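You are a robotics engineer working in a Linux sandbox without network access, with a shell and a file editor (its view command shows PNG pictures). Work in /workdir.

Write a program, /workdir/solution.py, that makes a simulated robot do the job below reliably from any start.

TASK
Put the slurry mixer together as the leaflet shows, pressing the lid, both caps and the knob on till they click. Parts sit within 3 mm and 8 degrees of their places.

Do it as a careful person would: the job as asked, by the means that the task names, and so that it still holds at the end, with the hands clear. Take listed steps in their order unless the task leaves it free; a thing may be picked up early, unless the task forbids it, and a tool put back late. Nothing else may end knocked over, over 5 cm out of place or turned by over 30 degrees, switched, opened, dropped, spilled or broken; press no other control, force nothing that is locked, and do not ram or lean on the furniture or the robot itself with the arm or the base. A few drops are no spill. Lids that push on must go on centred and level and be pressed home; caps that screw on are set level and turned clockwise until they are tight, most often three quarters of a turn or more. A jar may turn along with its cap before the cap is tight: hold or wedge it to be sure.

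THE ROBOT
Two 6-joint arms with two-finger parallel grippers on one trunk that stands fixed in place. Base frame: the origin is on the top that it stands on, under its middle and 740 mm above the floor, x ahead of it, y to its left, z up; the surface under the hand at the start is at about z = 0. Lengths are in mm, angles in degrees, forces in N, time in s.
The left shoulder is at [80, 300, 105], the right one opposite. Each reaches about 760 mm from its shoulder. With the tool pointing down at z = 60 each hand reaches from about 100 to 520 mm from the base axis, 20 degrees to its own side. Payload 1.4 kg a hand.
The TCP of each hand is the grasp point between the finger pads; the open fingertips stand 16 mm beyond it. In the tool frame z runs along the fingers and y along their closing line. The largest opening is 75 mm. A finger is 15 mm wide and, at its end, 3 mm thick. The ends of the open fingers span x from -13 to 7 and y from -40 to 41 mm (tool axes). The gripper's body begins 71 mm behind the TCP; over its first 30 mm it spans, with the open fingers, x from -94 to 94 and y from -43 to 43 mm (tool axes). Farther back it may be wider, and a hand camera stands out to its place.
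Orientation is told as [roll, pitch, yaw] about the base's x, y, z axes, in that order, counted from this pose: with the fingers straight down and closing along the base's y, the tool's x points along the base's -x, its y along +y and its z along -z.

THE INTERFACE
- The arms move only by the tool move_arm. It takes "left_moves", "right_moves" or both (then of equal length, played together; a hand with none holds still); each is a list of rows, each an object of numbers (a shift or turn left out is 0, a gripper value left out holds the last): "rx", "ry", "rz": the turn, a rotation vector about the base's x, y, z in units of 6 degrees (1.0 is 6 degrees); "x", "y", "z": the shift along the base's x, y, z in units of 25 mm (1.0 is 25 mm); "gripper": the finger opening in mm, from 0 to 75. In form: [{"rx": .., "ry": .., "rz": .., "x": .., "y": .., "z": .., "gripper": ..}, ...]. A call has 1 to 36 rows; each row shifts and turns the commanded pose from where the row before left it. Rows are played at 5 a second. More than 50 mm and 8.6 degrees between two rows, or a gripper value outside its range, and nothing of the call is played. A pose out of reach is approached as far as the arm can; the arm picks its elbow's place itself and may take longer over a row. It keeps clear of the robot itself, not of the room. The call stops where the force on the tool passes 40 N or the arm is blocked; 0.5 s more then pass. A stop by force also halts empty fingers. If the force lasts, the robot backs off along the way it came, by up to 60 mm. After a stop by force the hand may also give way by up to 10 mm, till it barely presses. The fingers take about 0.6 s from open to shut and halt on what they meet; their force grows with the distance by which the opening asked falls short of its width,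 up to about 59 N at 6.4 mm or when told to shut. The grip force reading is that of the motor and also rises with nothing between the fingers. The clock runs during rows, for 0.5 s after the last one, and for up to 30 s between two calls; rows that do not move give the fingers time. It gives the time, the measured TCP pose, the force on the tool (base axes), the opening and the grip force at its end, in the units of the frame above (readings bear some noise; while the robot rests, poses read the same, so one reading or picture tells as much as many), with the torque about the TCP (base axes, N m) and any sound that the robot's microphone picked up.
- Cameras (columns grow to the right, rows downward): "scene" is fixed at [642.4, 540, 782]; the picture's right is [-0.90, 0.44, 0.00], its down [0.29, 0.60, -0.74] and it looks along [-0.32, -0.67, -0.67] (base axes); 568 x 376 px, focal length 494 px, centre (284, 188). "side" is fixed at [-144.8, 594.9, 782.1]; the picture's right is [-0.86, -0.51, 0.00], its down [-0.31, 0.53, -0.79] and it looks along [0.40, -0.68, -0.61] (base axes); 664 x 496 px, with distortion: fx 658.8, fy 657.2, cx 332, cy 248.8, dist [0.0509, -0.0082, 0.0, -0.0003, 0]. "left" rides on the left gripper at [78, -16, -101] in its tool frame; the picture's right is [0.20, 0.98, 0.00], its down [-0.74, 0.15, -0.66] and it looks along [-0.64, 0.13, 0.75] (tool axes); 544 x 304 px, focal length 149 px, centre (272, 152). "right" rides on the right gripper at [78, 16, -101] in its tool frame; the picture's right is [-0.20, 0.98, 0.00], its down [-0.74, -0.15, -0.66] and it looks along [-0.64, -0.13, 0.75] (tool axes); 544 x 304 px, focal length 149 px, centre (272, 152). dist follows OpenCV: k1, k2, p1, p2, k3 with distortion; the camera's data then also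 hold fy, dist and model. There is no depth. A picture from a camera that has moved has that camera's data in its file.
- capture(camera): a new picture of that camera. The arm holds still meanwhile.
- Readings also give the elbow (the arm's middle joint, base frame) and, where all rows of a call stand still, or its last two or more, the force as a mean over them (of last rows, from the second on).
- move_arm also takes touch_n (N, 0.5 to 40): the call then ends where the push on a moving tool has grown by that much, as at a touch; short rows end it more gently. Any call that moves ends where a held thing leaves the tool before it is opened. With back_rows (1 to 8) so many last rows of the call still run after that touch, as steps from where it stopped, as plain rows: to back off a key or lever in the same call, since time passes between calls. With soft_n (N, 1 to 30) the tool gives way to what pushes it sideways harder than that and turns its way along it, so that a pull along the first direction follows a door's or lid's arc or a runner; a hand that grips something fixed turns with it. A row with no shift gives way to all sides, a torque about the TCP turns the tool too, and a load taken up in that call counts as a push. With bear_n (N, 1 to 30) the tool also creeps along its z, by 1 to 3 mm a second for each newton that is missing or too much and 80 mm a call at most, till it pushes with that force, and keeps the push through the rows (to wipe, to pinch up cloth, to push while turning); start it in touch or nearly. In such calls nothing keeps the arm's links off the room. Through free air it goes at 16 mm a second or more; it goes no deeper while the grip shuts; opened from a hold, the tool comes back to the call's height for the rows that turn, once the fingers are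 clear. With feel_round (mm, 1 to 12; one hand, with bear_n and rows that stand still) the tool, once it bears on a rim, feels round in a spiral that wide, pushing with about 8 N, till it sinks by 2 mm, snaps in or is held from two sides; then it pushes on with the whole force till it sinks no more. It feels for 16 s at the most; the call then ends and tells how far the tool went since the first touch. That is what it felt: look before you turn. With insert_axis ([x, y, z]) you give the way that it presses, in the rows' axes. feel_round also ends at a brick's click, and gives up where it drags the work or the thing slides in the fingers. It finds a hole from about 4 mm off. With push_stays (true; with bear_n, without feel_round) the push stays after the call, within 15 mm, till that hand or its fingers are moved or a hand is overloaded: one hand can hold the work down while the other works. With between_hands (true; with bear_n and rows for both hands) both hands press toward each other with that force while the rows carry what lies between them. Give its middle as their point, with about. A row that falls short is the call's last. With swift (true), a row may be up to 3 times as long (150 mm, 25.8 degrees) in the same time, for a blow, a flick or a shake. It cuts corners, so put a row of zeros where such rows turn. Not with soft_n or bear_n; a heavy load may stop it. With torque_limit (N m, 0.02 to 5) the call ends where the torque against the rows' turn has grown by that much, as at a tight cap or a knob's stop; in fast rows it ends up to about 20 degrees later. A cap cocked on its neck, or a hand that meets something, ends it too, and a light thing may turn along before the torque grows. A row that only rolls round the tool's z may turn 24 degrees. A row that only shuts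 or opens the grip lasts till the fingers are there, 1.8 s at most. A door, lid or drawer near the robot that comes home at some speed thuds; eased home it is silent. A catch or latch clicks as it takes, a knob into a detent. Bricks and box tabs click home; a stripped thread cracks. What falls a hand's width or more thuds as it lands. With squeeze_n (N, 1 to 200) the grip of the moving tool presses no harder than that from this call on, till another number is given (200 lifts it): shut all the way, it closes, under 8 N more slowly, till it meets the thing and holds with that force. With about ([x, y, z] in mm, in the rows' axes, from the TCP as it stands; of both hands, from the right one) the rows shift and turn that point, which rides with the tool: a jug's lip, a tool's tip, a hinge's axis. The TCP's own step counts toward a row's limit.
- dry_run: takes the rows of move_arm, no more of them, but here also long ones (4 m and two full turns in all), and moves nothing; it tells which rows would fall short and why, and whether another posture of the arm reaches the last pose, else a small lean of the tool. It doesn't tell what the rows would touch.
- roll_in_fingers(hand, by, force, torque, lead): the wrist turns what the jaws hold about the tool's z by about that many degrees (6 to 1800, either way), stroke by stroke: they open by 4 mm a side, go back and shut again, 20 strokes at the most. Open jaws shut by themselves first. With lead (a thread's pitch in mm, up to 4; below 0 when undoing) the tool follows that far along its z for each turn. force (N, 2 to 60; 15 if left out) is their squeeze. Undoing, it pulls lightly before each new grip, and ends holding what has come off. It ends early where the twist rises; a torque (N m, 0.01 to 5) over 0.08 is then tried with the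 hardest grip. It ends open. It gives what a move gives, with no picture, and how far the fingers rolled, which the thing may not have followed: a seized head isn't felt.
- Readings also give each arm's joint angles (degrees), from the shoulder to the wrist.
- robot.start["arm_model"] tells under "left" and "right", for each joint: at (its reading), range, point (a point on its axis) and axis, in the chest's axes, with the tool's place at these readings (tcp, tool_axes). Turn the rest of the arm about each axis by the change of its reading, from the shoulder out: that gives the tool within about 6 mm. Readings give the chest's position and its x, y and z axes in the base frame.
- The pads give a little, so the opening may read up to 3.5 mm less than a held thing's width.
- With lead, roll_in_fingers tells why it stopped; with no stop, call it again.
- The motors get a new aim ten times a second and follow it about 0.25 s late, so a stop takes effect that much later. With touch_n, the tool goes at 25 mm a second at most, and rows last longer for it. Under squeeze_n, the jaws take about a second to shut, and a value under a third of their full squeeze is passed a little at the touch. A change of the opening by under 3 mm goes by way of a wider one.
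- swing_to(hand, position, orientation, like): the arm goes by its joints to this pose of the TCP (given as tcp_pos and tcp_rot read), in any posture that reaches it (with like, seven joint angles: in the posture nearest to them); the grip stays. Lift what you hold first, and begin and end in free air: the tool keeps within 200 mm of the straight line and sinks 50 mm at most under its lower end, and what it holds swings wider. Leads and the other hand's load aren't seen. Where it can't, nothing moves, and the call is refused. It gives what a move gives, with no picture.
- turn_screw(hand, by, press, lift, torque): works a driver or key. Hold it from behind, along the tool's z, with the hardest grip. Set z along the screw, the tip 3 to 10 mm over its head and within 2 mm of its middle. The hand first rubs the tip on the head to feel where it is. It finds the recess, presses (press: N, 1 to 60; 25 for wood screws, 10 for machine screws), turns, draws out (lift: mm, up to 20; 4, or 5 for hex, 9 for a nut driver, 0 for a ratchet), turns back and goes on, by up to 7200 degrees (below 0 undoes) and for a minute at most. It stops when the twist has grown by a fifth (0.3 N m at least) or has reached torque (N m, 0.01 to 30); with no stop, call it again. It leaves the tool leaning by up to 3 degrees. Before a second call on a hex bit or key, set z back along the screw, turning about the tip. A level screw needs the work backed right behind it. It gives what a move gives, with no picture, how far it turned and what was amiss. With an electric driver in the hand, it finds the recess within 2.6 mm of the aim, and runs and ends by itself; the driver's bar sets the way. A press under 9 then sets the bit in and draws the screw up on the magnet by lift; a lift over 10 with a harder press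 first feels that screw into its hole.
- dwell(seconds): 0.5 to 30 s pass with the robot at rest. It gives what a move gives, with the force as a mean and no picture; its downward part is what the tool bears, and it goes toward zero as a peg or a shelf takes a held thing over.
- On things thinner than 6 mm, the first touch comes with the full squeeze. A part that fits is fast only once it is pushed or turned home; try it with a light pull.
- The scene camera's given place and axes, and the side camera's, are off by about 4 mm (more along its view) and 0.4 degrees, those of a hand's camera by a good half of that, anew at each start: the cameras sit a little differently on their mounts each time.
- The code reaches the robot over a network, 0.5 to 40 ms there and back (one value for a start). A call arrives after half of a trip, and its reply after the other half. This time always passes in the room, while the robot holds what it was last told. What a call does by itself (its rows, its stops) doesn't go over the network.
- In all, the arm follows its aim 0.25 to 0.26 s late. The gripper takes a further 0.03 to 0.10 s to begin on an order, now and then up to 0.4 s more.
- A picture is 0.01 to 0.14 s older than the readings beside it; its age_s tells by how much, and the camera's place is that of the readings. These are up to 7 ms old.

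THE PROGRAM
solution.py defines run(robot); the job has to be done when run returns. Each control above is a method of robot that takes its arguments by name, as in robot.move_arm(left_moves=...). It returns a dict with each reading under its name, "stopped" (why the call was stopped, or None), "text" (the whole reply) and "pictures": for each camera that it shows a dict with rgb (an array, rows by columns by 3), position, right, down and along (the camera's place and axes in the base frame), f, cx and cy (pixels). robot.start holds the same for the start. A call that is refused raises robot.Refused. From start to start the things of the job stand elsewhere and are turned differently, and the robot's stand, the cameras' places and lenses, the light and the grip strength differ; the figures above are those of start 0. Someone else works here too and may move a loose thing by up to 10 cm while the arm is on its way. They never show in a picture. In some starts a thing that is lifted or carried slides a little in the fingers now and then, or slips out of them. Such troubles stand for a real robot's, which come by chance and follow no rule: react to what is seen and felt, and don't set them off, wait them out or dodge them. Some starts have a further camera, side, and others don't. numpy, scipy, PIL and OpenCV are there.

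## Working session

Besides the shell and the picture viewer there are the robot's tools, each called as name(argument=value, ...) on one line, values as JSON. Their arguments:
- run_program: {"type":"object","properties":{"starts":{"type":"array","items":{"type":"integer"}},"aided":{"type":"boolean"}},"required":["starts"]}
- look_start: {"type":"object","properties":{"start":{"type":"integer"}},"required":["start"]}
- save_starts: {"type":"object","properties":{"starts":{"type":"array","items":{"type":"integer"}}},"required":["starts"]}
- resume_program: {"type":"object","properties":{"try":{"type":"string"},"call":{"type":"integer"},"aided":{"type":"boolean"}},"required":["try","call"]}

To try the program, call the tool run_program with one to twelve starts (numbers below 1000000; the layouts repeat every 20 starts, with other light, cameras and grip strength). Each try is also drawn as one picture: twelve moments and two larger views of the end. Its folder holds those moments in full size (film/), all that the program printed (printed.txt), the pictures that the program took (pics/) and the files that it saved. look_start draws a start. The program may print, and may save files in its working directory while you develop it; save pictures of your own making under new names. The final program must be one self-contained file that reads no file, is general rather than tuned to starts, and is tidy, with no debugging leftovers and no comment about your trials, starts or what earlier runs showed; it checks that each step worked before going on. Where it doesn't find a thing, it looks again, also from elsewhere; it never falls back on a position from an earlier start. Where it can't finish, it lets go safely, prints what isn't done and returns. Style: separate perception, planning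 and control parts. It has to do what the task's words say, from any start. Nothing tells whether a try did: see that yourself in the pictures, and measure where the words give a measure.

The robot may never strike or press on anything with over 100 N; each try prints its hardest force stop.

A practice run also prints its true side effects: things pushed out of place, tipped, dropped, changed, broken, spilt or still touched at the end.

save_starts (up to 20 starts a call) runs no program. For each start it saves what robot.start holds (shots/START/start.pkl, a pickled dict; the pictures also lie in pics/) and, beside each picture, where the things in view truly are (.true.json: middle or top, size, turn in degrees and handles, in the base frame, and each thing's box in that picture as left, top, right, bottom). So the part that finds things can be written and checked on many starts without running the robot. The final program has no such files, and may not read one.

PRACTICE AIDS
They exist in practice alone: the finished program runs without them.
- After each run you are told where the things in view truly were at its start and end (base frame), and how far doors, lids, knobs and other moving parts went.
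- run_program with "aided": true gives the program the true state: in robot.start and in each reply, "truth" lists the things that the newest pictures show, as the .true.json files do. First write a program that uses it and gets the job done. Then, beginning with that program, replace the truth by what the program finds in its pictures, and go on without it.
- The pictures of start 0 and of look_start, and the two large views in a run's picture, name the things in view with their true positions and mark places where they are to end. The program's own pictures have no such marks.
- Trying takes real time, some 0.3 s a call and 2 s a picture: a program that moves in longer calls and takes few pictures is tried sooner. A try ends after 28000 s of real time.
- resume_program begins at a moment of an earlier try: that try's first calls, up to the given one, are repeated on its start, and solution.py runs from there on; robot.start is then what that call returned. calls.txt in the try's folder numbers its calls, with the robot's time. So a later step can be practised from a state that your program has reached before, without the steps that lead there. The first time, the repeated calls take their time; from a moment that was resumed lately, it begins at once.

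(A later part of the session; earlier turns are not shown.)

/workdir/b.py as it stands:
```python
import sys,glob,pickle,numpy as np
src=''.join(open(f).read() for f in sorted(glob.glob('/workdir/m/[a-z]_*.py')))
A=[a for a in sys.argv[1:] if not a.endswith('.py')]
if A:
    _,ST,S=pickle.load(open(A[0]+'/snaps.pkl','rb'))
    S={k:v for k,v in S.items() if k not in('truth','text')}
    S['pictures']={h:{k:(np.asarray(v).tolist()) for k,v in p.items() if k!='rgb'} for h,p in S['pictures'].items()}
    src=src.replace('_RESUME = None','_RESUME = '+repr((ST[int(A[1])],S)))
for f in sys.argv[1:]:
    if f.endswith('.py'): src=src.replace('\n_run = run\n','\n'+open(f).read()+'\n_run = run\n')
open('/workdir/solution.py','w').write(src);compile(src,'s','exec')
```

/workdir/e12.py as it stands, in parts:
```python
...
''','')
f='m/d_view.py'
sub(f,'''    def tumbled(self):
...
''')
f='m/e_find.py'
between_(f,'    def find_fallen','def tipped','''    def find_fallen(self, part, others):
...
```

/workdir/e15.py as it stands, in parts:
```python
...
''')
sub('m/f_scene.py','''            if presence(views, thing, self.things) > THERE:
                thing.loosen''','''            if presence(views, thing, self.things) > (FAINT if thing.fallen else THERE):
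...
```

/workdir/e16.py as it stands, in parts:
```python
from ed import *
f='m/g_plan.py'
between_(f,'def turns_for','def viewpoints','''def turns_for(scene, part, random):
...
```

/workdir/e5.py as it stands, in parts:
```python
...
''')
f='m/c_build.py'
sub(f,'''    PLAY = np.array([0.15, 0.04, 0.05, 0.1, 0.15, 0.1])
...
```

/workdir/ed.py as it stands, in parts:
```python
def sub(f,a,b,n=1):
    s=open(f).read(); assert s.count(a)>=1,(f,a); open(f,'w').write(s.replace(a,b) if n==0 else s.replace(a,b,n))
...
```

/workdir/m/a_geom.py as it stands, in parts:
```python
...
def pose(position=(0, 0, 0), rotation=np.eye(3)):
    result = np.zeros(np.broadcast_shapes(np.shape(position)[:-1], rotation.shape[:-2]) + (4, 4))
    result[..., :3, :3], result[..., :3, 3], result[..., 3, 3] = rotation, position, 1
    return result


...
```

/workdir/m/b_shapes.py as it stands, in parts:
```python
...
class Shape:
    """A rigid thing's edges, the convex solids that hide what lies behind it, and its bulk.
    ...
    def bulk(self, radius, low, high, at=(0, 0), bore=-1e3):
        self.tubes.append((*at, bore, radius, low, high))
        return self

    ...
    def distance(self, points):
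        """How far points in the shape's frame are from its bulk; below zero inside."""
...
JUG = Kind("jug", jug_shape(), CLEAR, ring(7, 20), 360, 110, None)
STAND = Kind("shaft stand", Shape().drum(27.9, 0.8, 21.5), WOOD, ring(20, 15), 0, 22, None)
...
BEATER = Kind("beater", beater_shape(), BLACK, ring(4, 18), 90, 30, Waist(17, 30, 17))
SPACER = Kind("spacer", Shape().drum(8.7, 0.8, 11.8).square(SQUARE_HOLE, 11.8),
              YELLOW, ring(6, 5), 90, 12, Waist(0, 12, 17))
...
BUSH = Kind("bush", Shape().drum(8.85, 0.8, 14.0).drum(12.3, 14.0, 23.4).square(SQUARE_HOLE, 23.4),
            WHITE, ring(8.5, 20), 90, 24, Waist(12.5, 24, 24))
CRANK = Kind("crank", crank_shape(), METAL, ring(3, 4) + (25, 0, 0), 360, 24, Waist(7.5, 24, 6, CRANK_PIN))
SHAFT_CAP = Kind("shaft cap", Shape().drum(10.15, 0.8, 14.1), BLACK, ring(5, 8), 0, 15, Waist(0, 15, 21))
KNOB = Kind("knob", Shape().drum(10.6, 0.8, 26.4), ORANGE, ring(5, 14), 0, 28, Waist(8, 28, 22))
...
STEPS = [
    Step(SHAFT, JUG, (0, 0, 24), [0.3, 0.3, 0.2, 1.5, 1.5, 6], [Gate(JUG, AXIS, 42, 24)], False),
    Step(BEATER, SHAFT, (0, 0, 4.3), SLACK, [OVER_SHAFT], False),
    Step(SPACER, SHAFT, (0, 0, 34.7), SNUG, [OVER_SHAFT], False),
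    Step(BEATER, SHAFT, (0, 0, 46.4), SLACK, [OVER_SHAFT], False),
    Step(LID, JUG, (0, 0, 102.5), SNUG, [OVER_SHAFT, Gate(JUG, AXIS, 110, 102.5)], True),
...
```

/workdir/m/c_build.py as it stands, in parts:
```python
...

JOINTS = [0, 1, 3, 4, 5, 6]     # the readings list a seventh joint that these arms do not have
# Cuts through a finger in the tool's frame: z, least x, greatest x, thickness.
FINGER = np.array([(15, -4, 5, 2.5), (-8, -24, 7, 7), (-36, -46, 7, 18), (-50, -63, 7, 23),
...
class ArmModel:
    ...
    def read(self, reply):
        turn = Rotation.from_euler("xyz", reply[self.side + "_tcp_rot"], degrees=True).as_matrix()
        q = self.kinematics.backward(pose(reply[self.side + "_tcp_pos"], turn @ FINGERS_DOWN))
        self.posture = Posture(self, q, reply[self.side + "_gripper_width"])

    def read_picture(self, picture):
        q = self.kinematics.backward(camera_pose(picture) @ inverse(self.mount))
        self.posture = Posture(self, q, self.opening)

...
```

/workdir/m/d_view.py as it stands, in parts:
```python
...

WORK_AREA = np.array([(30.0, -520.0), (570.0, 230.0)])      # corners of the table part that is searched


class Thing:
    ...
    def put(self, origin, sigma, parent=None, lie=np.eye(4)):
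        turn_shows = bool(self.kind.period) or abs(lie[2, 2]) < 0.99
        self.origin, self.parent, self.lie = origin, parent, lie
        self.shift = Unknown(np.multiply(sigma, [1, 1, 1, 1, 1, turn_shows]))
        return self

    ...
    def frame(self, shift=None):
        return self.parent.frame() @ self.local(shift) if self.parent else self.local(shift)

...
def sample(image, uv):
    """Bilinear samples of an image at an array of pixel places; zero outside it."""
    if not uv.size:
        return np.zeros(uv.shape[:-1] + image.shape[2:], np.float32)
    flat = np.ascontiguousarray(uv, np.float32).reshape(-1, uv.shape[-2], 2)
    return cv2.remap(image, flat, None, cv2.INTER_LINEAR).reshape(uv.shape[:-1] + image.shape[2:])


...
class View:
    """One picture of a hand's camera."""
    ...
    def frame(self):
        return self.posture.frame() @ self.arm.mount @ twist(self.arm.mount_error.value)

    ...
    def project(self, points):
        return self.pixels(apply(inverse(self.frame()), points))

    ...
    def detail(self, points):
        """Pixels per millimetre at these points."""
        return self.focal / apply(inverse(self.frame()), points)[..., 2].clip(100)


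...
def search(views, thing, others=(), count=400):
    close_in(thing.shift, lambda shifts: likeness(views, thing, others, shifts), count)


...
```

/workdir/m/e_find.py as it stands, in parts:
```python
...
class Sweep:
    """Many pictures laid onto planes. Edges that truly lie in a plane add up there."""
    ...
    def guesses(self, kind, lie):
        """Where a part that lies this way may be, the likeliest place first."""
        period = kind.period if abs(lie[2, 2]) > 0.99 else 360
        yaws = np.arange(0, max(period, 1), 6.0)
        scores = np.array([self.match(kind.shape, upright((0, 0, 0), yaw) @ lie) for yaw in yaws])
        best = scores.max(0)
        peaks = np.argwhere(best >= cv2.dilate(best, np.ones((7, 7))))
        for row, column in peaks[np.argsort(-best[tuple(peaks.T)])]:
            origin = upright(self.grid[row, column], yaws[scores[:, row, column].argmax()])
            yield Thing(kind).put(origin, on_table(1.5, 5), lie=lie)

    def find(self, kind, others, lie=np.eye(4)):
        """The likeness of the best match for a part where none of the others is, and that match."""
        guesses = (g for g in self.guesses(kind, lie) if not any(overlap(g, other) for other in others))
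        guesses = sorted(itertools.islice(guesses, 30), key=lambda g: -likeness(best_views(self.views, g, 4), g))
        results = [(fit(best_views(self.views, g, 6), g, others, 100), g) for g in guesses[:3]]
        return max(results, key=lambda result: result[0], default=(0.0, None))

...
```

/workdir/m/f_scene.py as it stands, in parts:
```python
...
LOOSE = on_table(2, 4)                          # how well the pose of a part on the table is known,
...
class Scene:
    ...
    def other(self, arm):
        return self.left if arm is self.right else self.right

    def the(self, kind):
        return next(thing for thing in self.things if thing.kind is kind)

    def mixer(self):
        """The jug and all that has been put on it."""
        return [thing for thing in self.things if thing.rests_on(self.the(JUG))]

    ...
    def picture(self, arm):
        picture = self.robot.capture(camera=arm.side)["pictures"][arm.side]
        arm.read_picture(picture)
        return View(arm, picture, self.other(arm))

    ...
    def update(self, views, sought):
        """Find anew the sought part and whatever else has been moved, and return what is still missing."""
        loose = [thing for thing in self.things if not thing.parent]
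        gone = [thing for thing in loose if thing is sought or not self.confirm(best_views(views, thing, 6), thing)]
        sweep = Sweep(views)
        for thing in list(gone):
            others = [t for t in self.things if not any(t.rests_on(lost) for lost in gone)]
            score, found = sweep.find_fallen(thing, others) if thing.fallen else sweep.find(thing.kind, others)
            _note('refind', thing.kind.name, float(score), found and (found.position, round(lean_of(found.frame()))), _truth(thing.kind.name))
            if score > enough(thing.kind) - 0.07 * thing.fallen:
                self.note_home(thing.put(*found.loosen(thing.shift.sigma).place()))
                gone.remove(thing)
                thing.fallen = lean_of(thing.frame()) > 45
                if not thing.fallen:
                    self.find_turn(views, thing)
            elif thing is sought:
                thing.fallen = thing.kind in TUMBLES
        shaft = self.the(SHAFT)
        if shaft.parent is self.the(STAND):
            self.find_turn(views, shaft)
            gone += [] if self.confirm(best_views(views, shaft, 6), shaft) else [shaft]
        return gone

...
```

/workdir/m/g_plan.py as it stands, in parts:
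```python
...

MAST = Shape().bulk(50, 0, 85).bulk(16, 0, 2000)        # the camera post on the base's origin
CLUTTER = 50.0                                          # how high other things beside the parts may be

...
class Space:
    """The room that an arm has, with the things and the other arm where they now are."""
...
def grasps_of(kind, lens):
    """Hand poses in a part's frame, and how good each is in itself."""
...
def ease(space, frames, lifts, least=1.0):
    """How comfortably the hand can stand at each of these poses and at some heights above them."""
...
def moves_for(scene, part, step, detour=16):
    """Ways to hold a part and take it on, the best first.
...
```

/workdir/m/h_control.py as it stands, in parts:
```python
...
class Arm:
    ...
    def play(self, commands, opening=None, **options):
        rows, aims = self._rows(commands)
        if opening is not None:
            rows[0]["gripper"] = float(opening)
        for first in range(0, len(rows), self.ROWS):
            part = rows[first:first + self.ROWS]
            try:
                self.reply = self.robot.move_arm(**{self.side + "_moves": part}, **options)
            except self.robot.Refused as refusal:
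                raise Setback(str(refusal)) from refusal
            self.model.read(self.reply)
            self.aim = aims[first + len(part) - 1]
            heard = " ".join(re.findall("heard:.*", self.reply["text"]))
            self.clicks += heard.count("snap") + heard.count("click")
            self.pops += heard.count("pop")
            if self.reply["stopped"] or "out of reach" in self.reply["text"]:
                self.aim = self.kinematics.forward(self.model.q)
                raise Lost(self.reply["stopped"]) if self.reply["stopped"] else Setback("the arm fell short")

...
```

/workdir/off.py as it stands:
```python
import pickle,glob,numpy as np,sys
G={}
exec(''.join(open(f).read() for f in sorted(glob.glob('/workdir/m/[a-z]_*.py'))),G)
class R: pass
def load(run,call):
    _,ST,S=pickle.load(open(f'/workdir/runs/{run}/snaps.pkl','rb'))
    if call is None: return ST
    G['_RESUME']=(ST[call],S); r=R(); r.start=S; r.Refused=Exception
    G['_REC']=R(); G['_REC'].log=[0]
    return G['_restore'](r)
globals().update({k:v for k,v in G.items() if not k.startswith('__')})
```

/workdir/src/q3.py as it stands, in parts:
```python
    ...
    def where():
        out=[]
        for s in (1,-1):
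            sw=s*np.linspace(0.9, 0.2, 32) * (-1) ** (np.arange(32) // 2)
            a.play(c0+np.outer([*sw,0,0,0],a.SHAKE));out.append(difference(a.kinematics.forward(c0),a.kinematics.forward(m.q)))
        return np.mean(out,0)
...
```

```bash
cd /workdir && cat > /tmp/cov.py <<'EOF'
import sys; sys.path.insert(0,'/workdir')
from off import *
import pickle
job=load('038_start223',392); s=job.scene
L=pickle.load(open('runs/038_start223/log.pkl','rb'))
views={'left':[],'right':[]}
for i in range(1,45):
    n,kw,o=L[i]
    if n=='move_arm': s.left.read(o); s.right.read(o)
    if n=='capture':
        arm=getattr(s,kw['camera']); p=o['pictures'][arm.side]; arm.read_picture(p); views[arm.side].append(View(arm,p,s.other(arm)))
xs=np.arange(-40,621,30); ys=np.arange(240,-571,-30)
knob=s.the(KNOB)
s.things=[t for t in s.things if t is knob or t in s.mixer()]
gr=grasps_of(KNOB,s.right.mount[:3,3])[0]
print('    ',' '.join('%4d'%y for y in ys))
for x in xs[::-1]:
    row=[]
    for y in ys:
        p=np.array([[x,y,10.]])
        c=[sum(float(sample(v.open,v.project(p))[0]>0.9 and v.detail(p)[0]>0.3) for v in views[k]) for k in('right','left')]
        knob.put(pose((x,y,0)),LOOSE); s.homes.append(knob.position)
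        sp=Space(s,s.right,[38],[knob]); sp.fence=max(sp.fence,x+23)
        e=ease(sp,knob.frame()@gr[::3],(0,25,50)).max(); s.homes.pop()
        row.append('%d%d%s'%(min(c[0],9),c[1],'+' if e>10 else '-' if e>-99 else ' '))
    print('%4d'%x,' '.join('%4s'%r for r in row))
EOF
timeout 550 python3 /tmp/cov.py; grep -h "refind" runs/0[23]*/notes.txt | python3 -c "
import sys,re
for l in sys.stdin:
    w=l.split()
    m=re.search(r'refind (.*?) (-?[\d.]+) \(array\(\[(.*?)\]',l)
    if m and float(m.group(2))>0.3 and m.group(1)!='jug': print(m.group(1),[round(float(x)) for x in m.group(3).split(',')[:2]],end='; ')
"
```

```text
      240  210  180  150  120   90   60   30    0  -30  -60  -90 -120 -150 -180 -210 -240 -270 -300 -330 -360 -390 -420 -450 -480 -510 -540 -570
 620  33   43   43   52   62   62   61   62+  82+  93+  93+  93+  93+  93+  92+  92+  92+  92+  91+  81+  61+  50+  50+  50+  50+  50+  40+  40+
 590  33   44   44   54   63   62+  62+  72+  93+  93+  93+  93+  93+  93+  92+  92+  92+  92+  92+  91+  71+  60+  50+  50+  50+  40+  40+  40+
 560  33   34   44   54   54+  64+  63+  94+  93+  93+  93+  93+  93+  93+  92+  92+  92+  92+  92+  81+  70+  60+  60+  50+  40+  40+  50+  40+
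 530  33   34   34   44+  44+  84+  95+  94+  94+  94+  93+  93+  93+  93+  92+  92+  92+  92+  92+  91+  70+  60+  60+  50+  50+  50+  50+  50+
 500  34   44   54+  44+  64+  85+  95+  94+  94+  94+  93+  93+  93+  93+  92+  92+  92+  92+  92+  92+  70+  60+  60+  50+  50+  50+  50+  50+
 470  44   44+  54+  54+  65+  95+  94+  93+  93+  93+  92+  92+  92+  92+  93+  93+  93+  93+  93+  91+  80+  60+  60+  50+  50+  50+  50+  40+
 440  44+  44+  44+  45+  55+  84+  94+  93+  92+  93+  93+  92+  92+  93+  93+  93+  93+  93+  83+  92+  81+  71+  60+  50+  50+  40+  40+  40+
 410  44+  44+  45+  45+  44+  74+  94+  93+  93+  93+  93   92   93   93-  93+  93+  93+  93+  92+  92+  82+  61+  51+  41+  41+  40+  40+  30+
 380  44+  45+  45+  45+  45+  64+  84+  93+  93+  94+  94   94   84   84   94   93+  93+  93+  92+  92+  72+  61+  41+  41+  41+  41+  41+  31+
 350  45+  45+  45+  45+  45+  65+  85+  94+  95+  95+  85   84   84   84   84-  94+  83+  82+  82+  72+  62+  61+  51+  41+  41+  41+  41+  31+
 320  35+  45+  45+  45+  65+  65+  85+  95+  95+  85+  76+  75   74   84-  94+  94+  84+  83+  72+  52+  52+  42+  41+  31+  41+  41+  21+  11+
 290  25+  25+  25+  45+  55+  65+  85+  95+  95+  84+  74+  84+  83+  94+  84+  74+  73+  73+  53+  52+  52+  52+  41+  41+  31+  21+  11+  11+
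 260  25+  35+  45+  55+  55+  65+  85+  85+  75+  65+  74+  85+  84+  93+  83+  63+  63+  43+  53+  53+  52+  52+  52+  41+  21+  21+  11+  11+
 230  25+  45+  45+  55+  55+  55+  75+  75+  75+  75+  74+  75+  65+  74+  63+  63+  43+  43+  43+  43+  43+  53+  42+  41+  41+  31+  11+  11+
 200  44+  45+  45+  55+  55+  55+  65+  55+  65+  65+  74+  74+  84+  84+  73+  53+  53+  43+  33+  33+  33+  33+  33+  41+  41+  31+  11+  11+
 170  33+  43+  53+  54+  54+  54+  64+  55+  55+  65+  74+  83+  84+  84+  64+  53+  53+  53+  43+  33+  33+  33+  33+  33+  32+  31+  21+  11+
 140  33+  43+  53+  53+  54+  54+  54+  54+  64+  64+  73+  82+  72+  63+  53+  52+  52+  52+  53   43-  33+  33+  33+  33+  32+  22+  11+  11+
 110  33+  43+  53+  53+  53+  43+  54+  54+  64+  64+  63+  62+  62+  63+  53+  53+  52-  52   52   52   52   42+  32+  32+  31+  11+  11+  11+
  80  31   43+  53+  53+  43+  53+  53+  63+  64+  64+  53+  53+  52+  43+  53+  53+  52   52   52   52   52   52-  42+  42+  42+  21+  11+  11+
  50  41   43+  43+  53+  43+  53+  53+  63   63   54   54+  53+  33+  42+  43+  43+  53   52   52   52   52   42-  42+  42+  22+  21+  21+  11+
  20  41   41   43+  43+  43+  53+  63   53   52   52   52+  33+  43+  42+  43+  43+  43   43   52   52   52   52-  42+  32+  22+  21+  21+  21+
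 -10  41   31   31+  43+  43+  53   53   42   42   42   42   32+  43+  43+  42+  43+  43-  43   42   52   52   42+  42+  32+  22+  22+  21+  21+
 -40  31   31   31+  32+  32-  43+  43   42   42   42   32+  42+  42+  42+  43+  42+  43+  43+  43+  42   31+  41+  41+  31+  21+  21+  20+  20+
spacer [444, 87]; spout cap [457, -319]; spout cap [300, -84]; spout cap [293, -79]; bush [452, -136]; shaft cap [487, -212]; knob [325, -23]; knob [279, -71]; knob [269, -75]; knob [130, -20]; knob [131, -14]; knob [135, -4]; knob [206, -59]; knob [168, -50]; knob [164, -58]; knob [166, -58]; knob [165, -58]; spacer [387, -176]; lid [451, -264]; spout cap [237, -21]; spout cap [166, -62]; spout cap [203, -36]; bush [186, -131]; shaft cap [193, -173]; knob [199, -230]; spacer [217, -199]; spout cap [146, -78]; bush [215, 213]; bush [214, 204]; bush [216, 210]; bush [215, 211]; bush [214, 206]; bush [181, -16]; bush [180, -12]; spacer [179, -147]; spout cap [187, -223]; bush [172, -207]; bush [172, -207]; bush [172, -207]; bush [171, -207]; bush [172, -207]; spacer [208, -298]; spout cap [75, -161]; spout cap [230, -34]; spout cap [232, -31]; spout cap [235, -30]; spout cap [238, -27]; spout cap [239, -24]; spout cap [241, -20]; spout cap [243, -18]; spacer [265, -164]; lid [399, -296]; spout cap [136, -186]; spout cap [237, -77]; spout cap [236, -87]; spout cap [236, -90]; spout cap [235, -92]; spout cap [279, -35]; spout cap [330, -219]; spout cap [233, -75]; spout cap [237, -93]; spout cap [235, -93]; spacer [458, 105]; spacer [462, 114]; spout cap [486, -326]; bush [404, -93]; bush [297, -284]; bush [280, -292]; shaft cap [495, -214]; knob [231, -34]; spacer [387, -176]; spout cap [220, -55]; bush [186, -129]; shaft cap [192, -178]; knob [219, -232]; knob [249, -245]; knob [250, -244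]; knob [249, -248]; knob [250, -246]; knob [251, -246]; knob [250, -246]; knob [250, -246]; knob [250, -246]; knob [250, -246]; knob [250, -246]; knob [250, -245]; knob [250, -246]; knob [252, -244]; spacer [249, -179]; spout cap [139, -92]; bush [183, 68]; bush [210, -241]; bush [210, -240]; bush [210, -242]; bush [235, -253]; bush [212, -260]; bush [230, -251]; bush [213, -265]; bush [215, -263]; bush [212, -239]; bush [195, -247]; bush [197, -249]; spacer [177, -150]; spacer [167, -141]; spacer [165, -142]; spacer [165, -141]; spacer [164, -141]; spacer [163, -143]; spacer [163, -144]; spacer [163, -145]; spacer [163, -145]; spacer [164, -146]; spacer [162, -146]; spacer [161, -147]; spacer [159, -149]; spacer [200, -305]; spout cap [75, -160]; spout cap [81, -159]; spout cap [85, -160]; spout cap [89, -166]; spout cap [91, -165]; spout cap [96, -168]; spout cap [109, -156]; spout cap [241, -246]; spacer [261, -164]; spout cap [173, -190]; bush [219, -316]; crank [432, -133]; shaft cap [150, -45]; knob [186, -89]; knob [227, -274]; knob [235, -275]; knob [233, -283]; knob [234, -276]; knob [234, -274]; knob [235, -276]; knob [234, -280]; knob [235, -279]; knob [234, -277]; knob [235, -276]; knob [235, -278]; knob [234, -277]; knob [235, -278]; spacer [387, -175]; spout cap [219, -57]; bush [193, -125]; bush [213, -145]; bush [362, -299]; shaft cap [195, -174]; shaft cap [193, -155]; shaft cap [213, -36]; knob [206, -230]; knob [386, -241]; knob [356, -318]; knob [227, -9]; spacer [245, -173]; spout cap [142, -93]; bush [100, 64]; bush [107, -73]; bush [179, 17]; bush [57, -79]; shaft cap [391, -119]; shaft cap [392, -119]; shaft cap [392, -120]; shaft cap [393, -110]; shaft cap [392, -120]; spacer [319, -125]; spout cap [187, -160]; bush [296, -277]; bush [179, -125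]; bush [286, -113]; shaft cap [459, -287]; shaft cap [416, -285]; shaft cap [271, -228]; shaft cap [364, -189]; knob [231, -73]; knob [165, -105]; knob [243, -207]; knob [262, -58]; spacer [192, -138]; spout cap [186, -222]; bush [129, -221]; bush [201, -165]; bush [201, -55]; shaft cap [483, -200]; knob [68, -152]; knob [263, -58]; spacer [208, -302]; spout cap [62, -176]; spout cap [240, -203]; spout cap [235, -199]; spout cap [211, -189]; spout cap [240, -201]; spout cap [254, -69]; spout cap [238, -209]; spout cap [257, -333]; bush [203, -318]; crank [136, -82]; shaft cap [193, -121]; shaft cap [218, -33]; shaft cap [242, -87]; knob [151, -163]; knob [200, -159]; knob [171, -1]; spacer [272, -157]; spacer [272, -157]; spacer [272, -157]; spacer [272, -157]; spacer [272, -157]; lid [394, -281]; bush [500, -79]; beater [235, -28]; lid [383, -213]; shaft cap [441, -187]; beater [275, 38]; beater [254, -62]; beater [150, 36]; lid [452, -312]; beater [244, 3]; beater [170, 17]; lid [398, -291]; lid [450, -293]; spout cap [161, -234]; crank [242, -298]; crank [139, -84]; bush [254, -213]; lid [435, -237]; beater [141, 34]; beater [66, 66]; beater [148, 73]; 
```

```bash
cd /workdir && cat > /tmp/e.py <<'EOF'
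import sys; sys.path.insert(0,'/workdir')
from ed import *
sub('m/d_view.py','''WORK_AREA = np.array([(30.0, -520.0), (570.0, 230.0)])      # corners of the table part that is searched
''','''WORK_AREA = np.array([(30.0, -520.0), (570.0, 230.0)])      # corners of the table part that is searched,
STRAY_AREA = np.array([(-40.0, -560.0), (590.0, 230.0)])    # and of the wider one for things that went astray
''')
sub('m/f_scene.py','''        sweep = Sweep(views)
        for thing in list(gone):''','''        sweep = Sweep(views, STRAY_AREA)
        for thing in list(gone):''')
sub('m/g_plan.py','''MAST = Shape().bulk(50, 0, 85).bulk(16, 0, 2000)        # the camera post on the base's origin
CLUTTER = 50.0                                          # how high''','''CLUTTER = 50.0      # how high''')
sub('m/c_build.py','''JOINTS = [0, 1, 3, 4, 5, 6]     # the readings list a seventh joint that these arms do not have
''','''JOINTS = [0, 1, 3, 4, 5, 6]                             # the readings list a seventh joint that these arms lack
MAST = Shape().bulk(50, 0, 85).bulk(16, 0, 2000)        # the camera post on the base's origin
''')
sub('m/e_find.py','''        best = scores.max(0)
''','''        best = np.where(MAST.distance(self.grid) > 0, scores.max(0), -1)
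''')
EOF
python3 /tmp/e.py; cat > /tmp/t.py <<'EOF'
import sys; sys.path.insert(0,'/workdir')
from off import *
import pickle,time
job=load('038_start223',392); s=job.scene
L=pickle.load(open('runs/038_start223/log.pkl','rb'))
G['_truth']=lambda n:''
views=[]
for i in range(398,429):
    n,kw,o=L[i]
    if n=='move_arm': s.left.read(o); s.right.read(o)
    if n=='capture':
        arm=getattr(s,kw['camera']); p=o['pictures'][arm.side]; arm.read_picture(p); views.append(View(arm,p,s.other(arm)))
s.right.drift.value*=0
t=time.time();print(len(views),[g.kind.name for g in s.update(views,s.the(KNOB))],time.time()-t)
m=moves_for(s,s.the(KNOB),STEPS[-1]); print(len(m),[(round(x.score),x.final) for x in m[:10]])
print(s.update(views,s.the(JUG)),s.update(views,s.the(STAND)))
print('\n'.join(G['_NOTES']))
sw=Sweep(views,STRAY_AREA)
for k in (SHAFT_CAP,BUSH,CRANK,BEATER,SPACER,JUG,STAND):
    sc,g=sw.find(k,s.things); print(k.name,sc,g.position)
EOF
timeout 500 python3 /tmp/t.py
```

```text
13 [] 1.1875252723693848
123 [(44, True), (44, True), (43, True), (43, True), (43, True), (43, True), (42, True), (42, True), (42, True), (41, True)]
[] []
0 confirm shaft stand 0.63 [-1.59 -1.51  0.    0.   -0.   -0.  ]
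0 confirm jug 0.52 [ 1.09 -1.99  0.    0.    0.   -0.11]
0 refind knob 0.80 (array([ 16.01, -74.33,   0.  ]), 0) 
0 confirm knob 0.80 [ 0.04 -0.02  0.   -0.   -0.    0.  ]
0 confirm shaft stand 0.62 [-0.02 -0.02  0.    0.   -0.    0.  ]
0 refind jug 0.40 (array([ 356.83, -116.29,    0.  ]), 0) 
0 confirm knob 0.80 [-0.02  0.    0.   -0.   -0.    0.  ]
0 confirm jug 0.52 [-0.04  0.02  0.    0.    0.   -0.04]
0 refind shaft stand 0.62 (array([474.23, -54.19,   0.  ]), 0) 
shaft cap 0.18069675445864672 [  82.73 -392.34   -0.  ]
bush 0.16197576779781103 [545.99 -94.12   0.  ]
crank 0.3049030228180423 [543.51  63.62   0.  ]
beater 0.140959747037764 [ 100.43 -366.11   -0.  ]
spacer 0.24052680726228234 [312.51 214.03  -0.  ]
jug 0.15360749146778757 [307.52 139.57  -0.  ]
shaft stand 0.3490771491932557 [243.72 131.74  -0.  ]
```

```bash
cd /workdir && for r in 038_start211 038_start215 038_start216 038_start222; do echo == $r; grep -n "SETBACK" runs/$r/notes.txt; done; grep -B12 -A6 "SETBACK the arm fell" runs/038_start211/notes.txt | cut -c1-300; grep -B8 -A4 "SETBACK the way" runs/038_start215/notes.txt | cut -c1-250
```

```text
== 038_start211
435:394 SETBACK the arm fell short
== 038_start215
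42:76 SETBACK the jug is not where it was
475:445 SETBACK the way is out of the arm's reach
== 038_start216
158:161 SETBACK it is not where it was
411:396 SETBACK it does not go on
== 038_start222
154:194 SETBACK there is no way to grasp it
386 drift [-1.1  1.3  0.8 -0.1  0.4 -0.3] [-0.8 -0.4  1.3 -0.   0.  -0.5]
386 watch lid 0.64 [-0.02 -0.   -0.05 -0.03 -0.18  0.16] jug 0.42 [-1.47 -0.06  0.   -0.    0.   -0.29] crank 0.62 [-0.03  0.33 -0.17 -0.5   4.41  0.05] shaft 0.27 [ 0.07 -0.03  0.16  0.17  0.37  0.03]
386 jugmatch 2 0.64 [0.59, 0.69] [ 328.94 -110.25    0.  ]
386 amiss -1.04 est c1.1 s1 b1 0 | true c1 s1 b1 1 sp1 bu3
386 placed crank [([351.0, -104.0, 149.0], 10.0, 7, [134.0, 165.0])] [([350.0, -106.0, 55.0], 9.0, 0, [0.0, 110.0])]
388 SAVE 8 cpu 135
388 grasp shaft cap 34.18 True tilt -30 [ 21.   0. 144.  61.  71.  30.] [ 13.   1. 104.  69.  59. 100.]
391 drift [-0.8 -1.9  1.5 -0.2  0.2 -0.2]
391 checkjug 0.46
393 drift [-3.   0.9  1.5 -0.1 -0.9 -0.3]
393 confirm shaft cap 0.80 [-0.05  0.01  0.    0.   -0.   -0.  ]
394 TEXT right hand out of reach, approached as far as the arm can: row 8 (row 8: the arm would meet the robot's body; short by 6.0 mm and 0.0 degrees)
394 SETBACK the arm fell short
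396 grasp shaft cap 33.93 True tilt -30 [ 17.  -3. 146.  61.  69.  34.] [ 13.   1. 104.  69.  58. 101.]
399 no way right [ 24.  -5. 134.  73.  66.  41.]
399 grasp shaft cap 33.31 True tilt -35 [ 10.   1. 147.  61.  66.  33.] [ 11.   0. 107.  66.  53.  99.]
402 no way right [ 18.  -3. 136.  73.  62.  41.]
402 grasp shaft cap 32.56 True tilt -25 [ 27.  -3. 143.  62.  74.  30.] [ 16.   1. 101.  71.  63. 103.]
405 no way right [ 32.  -4. 130.  74.  72.  36.]
439 lined [1.75 1.23 8.45] miss [-0.91  0.78 -1.12 -0.32 -0.27  0.17]
441   settle [-1.15 -1.34 -1.79 -0.55  0.6   0.71]
442   settle [-0.42 -0.55 -0.49 -0.43  0.2   0.72]
443   settle [-0.29  0.08  0.42  0.01 -0.16  0.81]
445 drift [-0.7 -1.8 -0.7 -0.1  0.1  0.5] [-1.  -0.   0.3 -0.1  0.1 -0.1]
445 watch lid 0.73 [-0.08  0.03 -0.32 -0.11  0.27  0.37] jug 0.38 [-0.69 -0.71 -0.   -0.   -0.    0.4 ] shaft 0.19 [-0.06  0.06  0.1  -0.01  0.12 -1.86] crank 0.43 [-0.27  0.14  1.06  0.26 -0.67  0.33]
445 jugmatch 2 0.73 [0.69, 0.76] [354.67 -39.02  -0.  ]
445 lined [-0.7   0.71  4.18] miss [-0.81  0.62  0.77 -0.13 -0.24  0.88]
445 SETBACK the way is out of the arm's reach
450 RESYNC right [ 0.1   0.54 -0.41 -1.09  0.58 -1.8 ] [ 50.  -6. 119.  59.  90. 104.]
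452 drift [ 1.1 -0.1  0.3 -0.2 -0.2  0.2]
452 hold 0.82 0.88 [-0.69 -0.2   1.59 -0.12 -1.32 -0.74] [-2.93 -1.04  5.16  0.28 -6.95 -2.44] 4.90
456 grasp crank 47.44 True tilt 25 [ 53.  -5. 131.  30.  76. -39.] [ 36.   7.  88.  59.  82. -24.]
```

```bash
cd /workdir && python3 b.py; rm -rf bak/m10; cp -r m bak/m10; df -h /workdir | tail -1
```

```text
/dev/vda        252G   25G   57G  31% /
```

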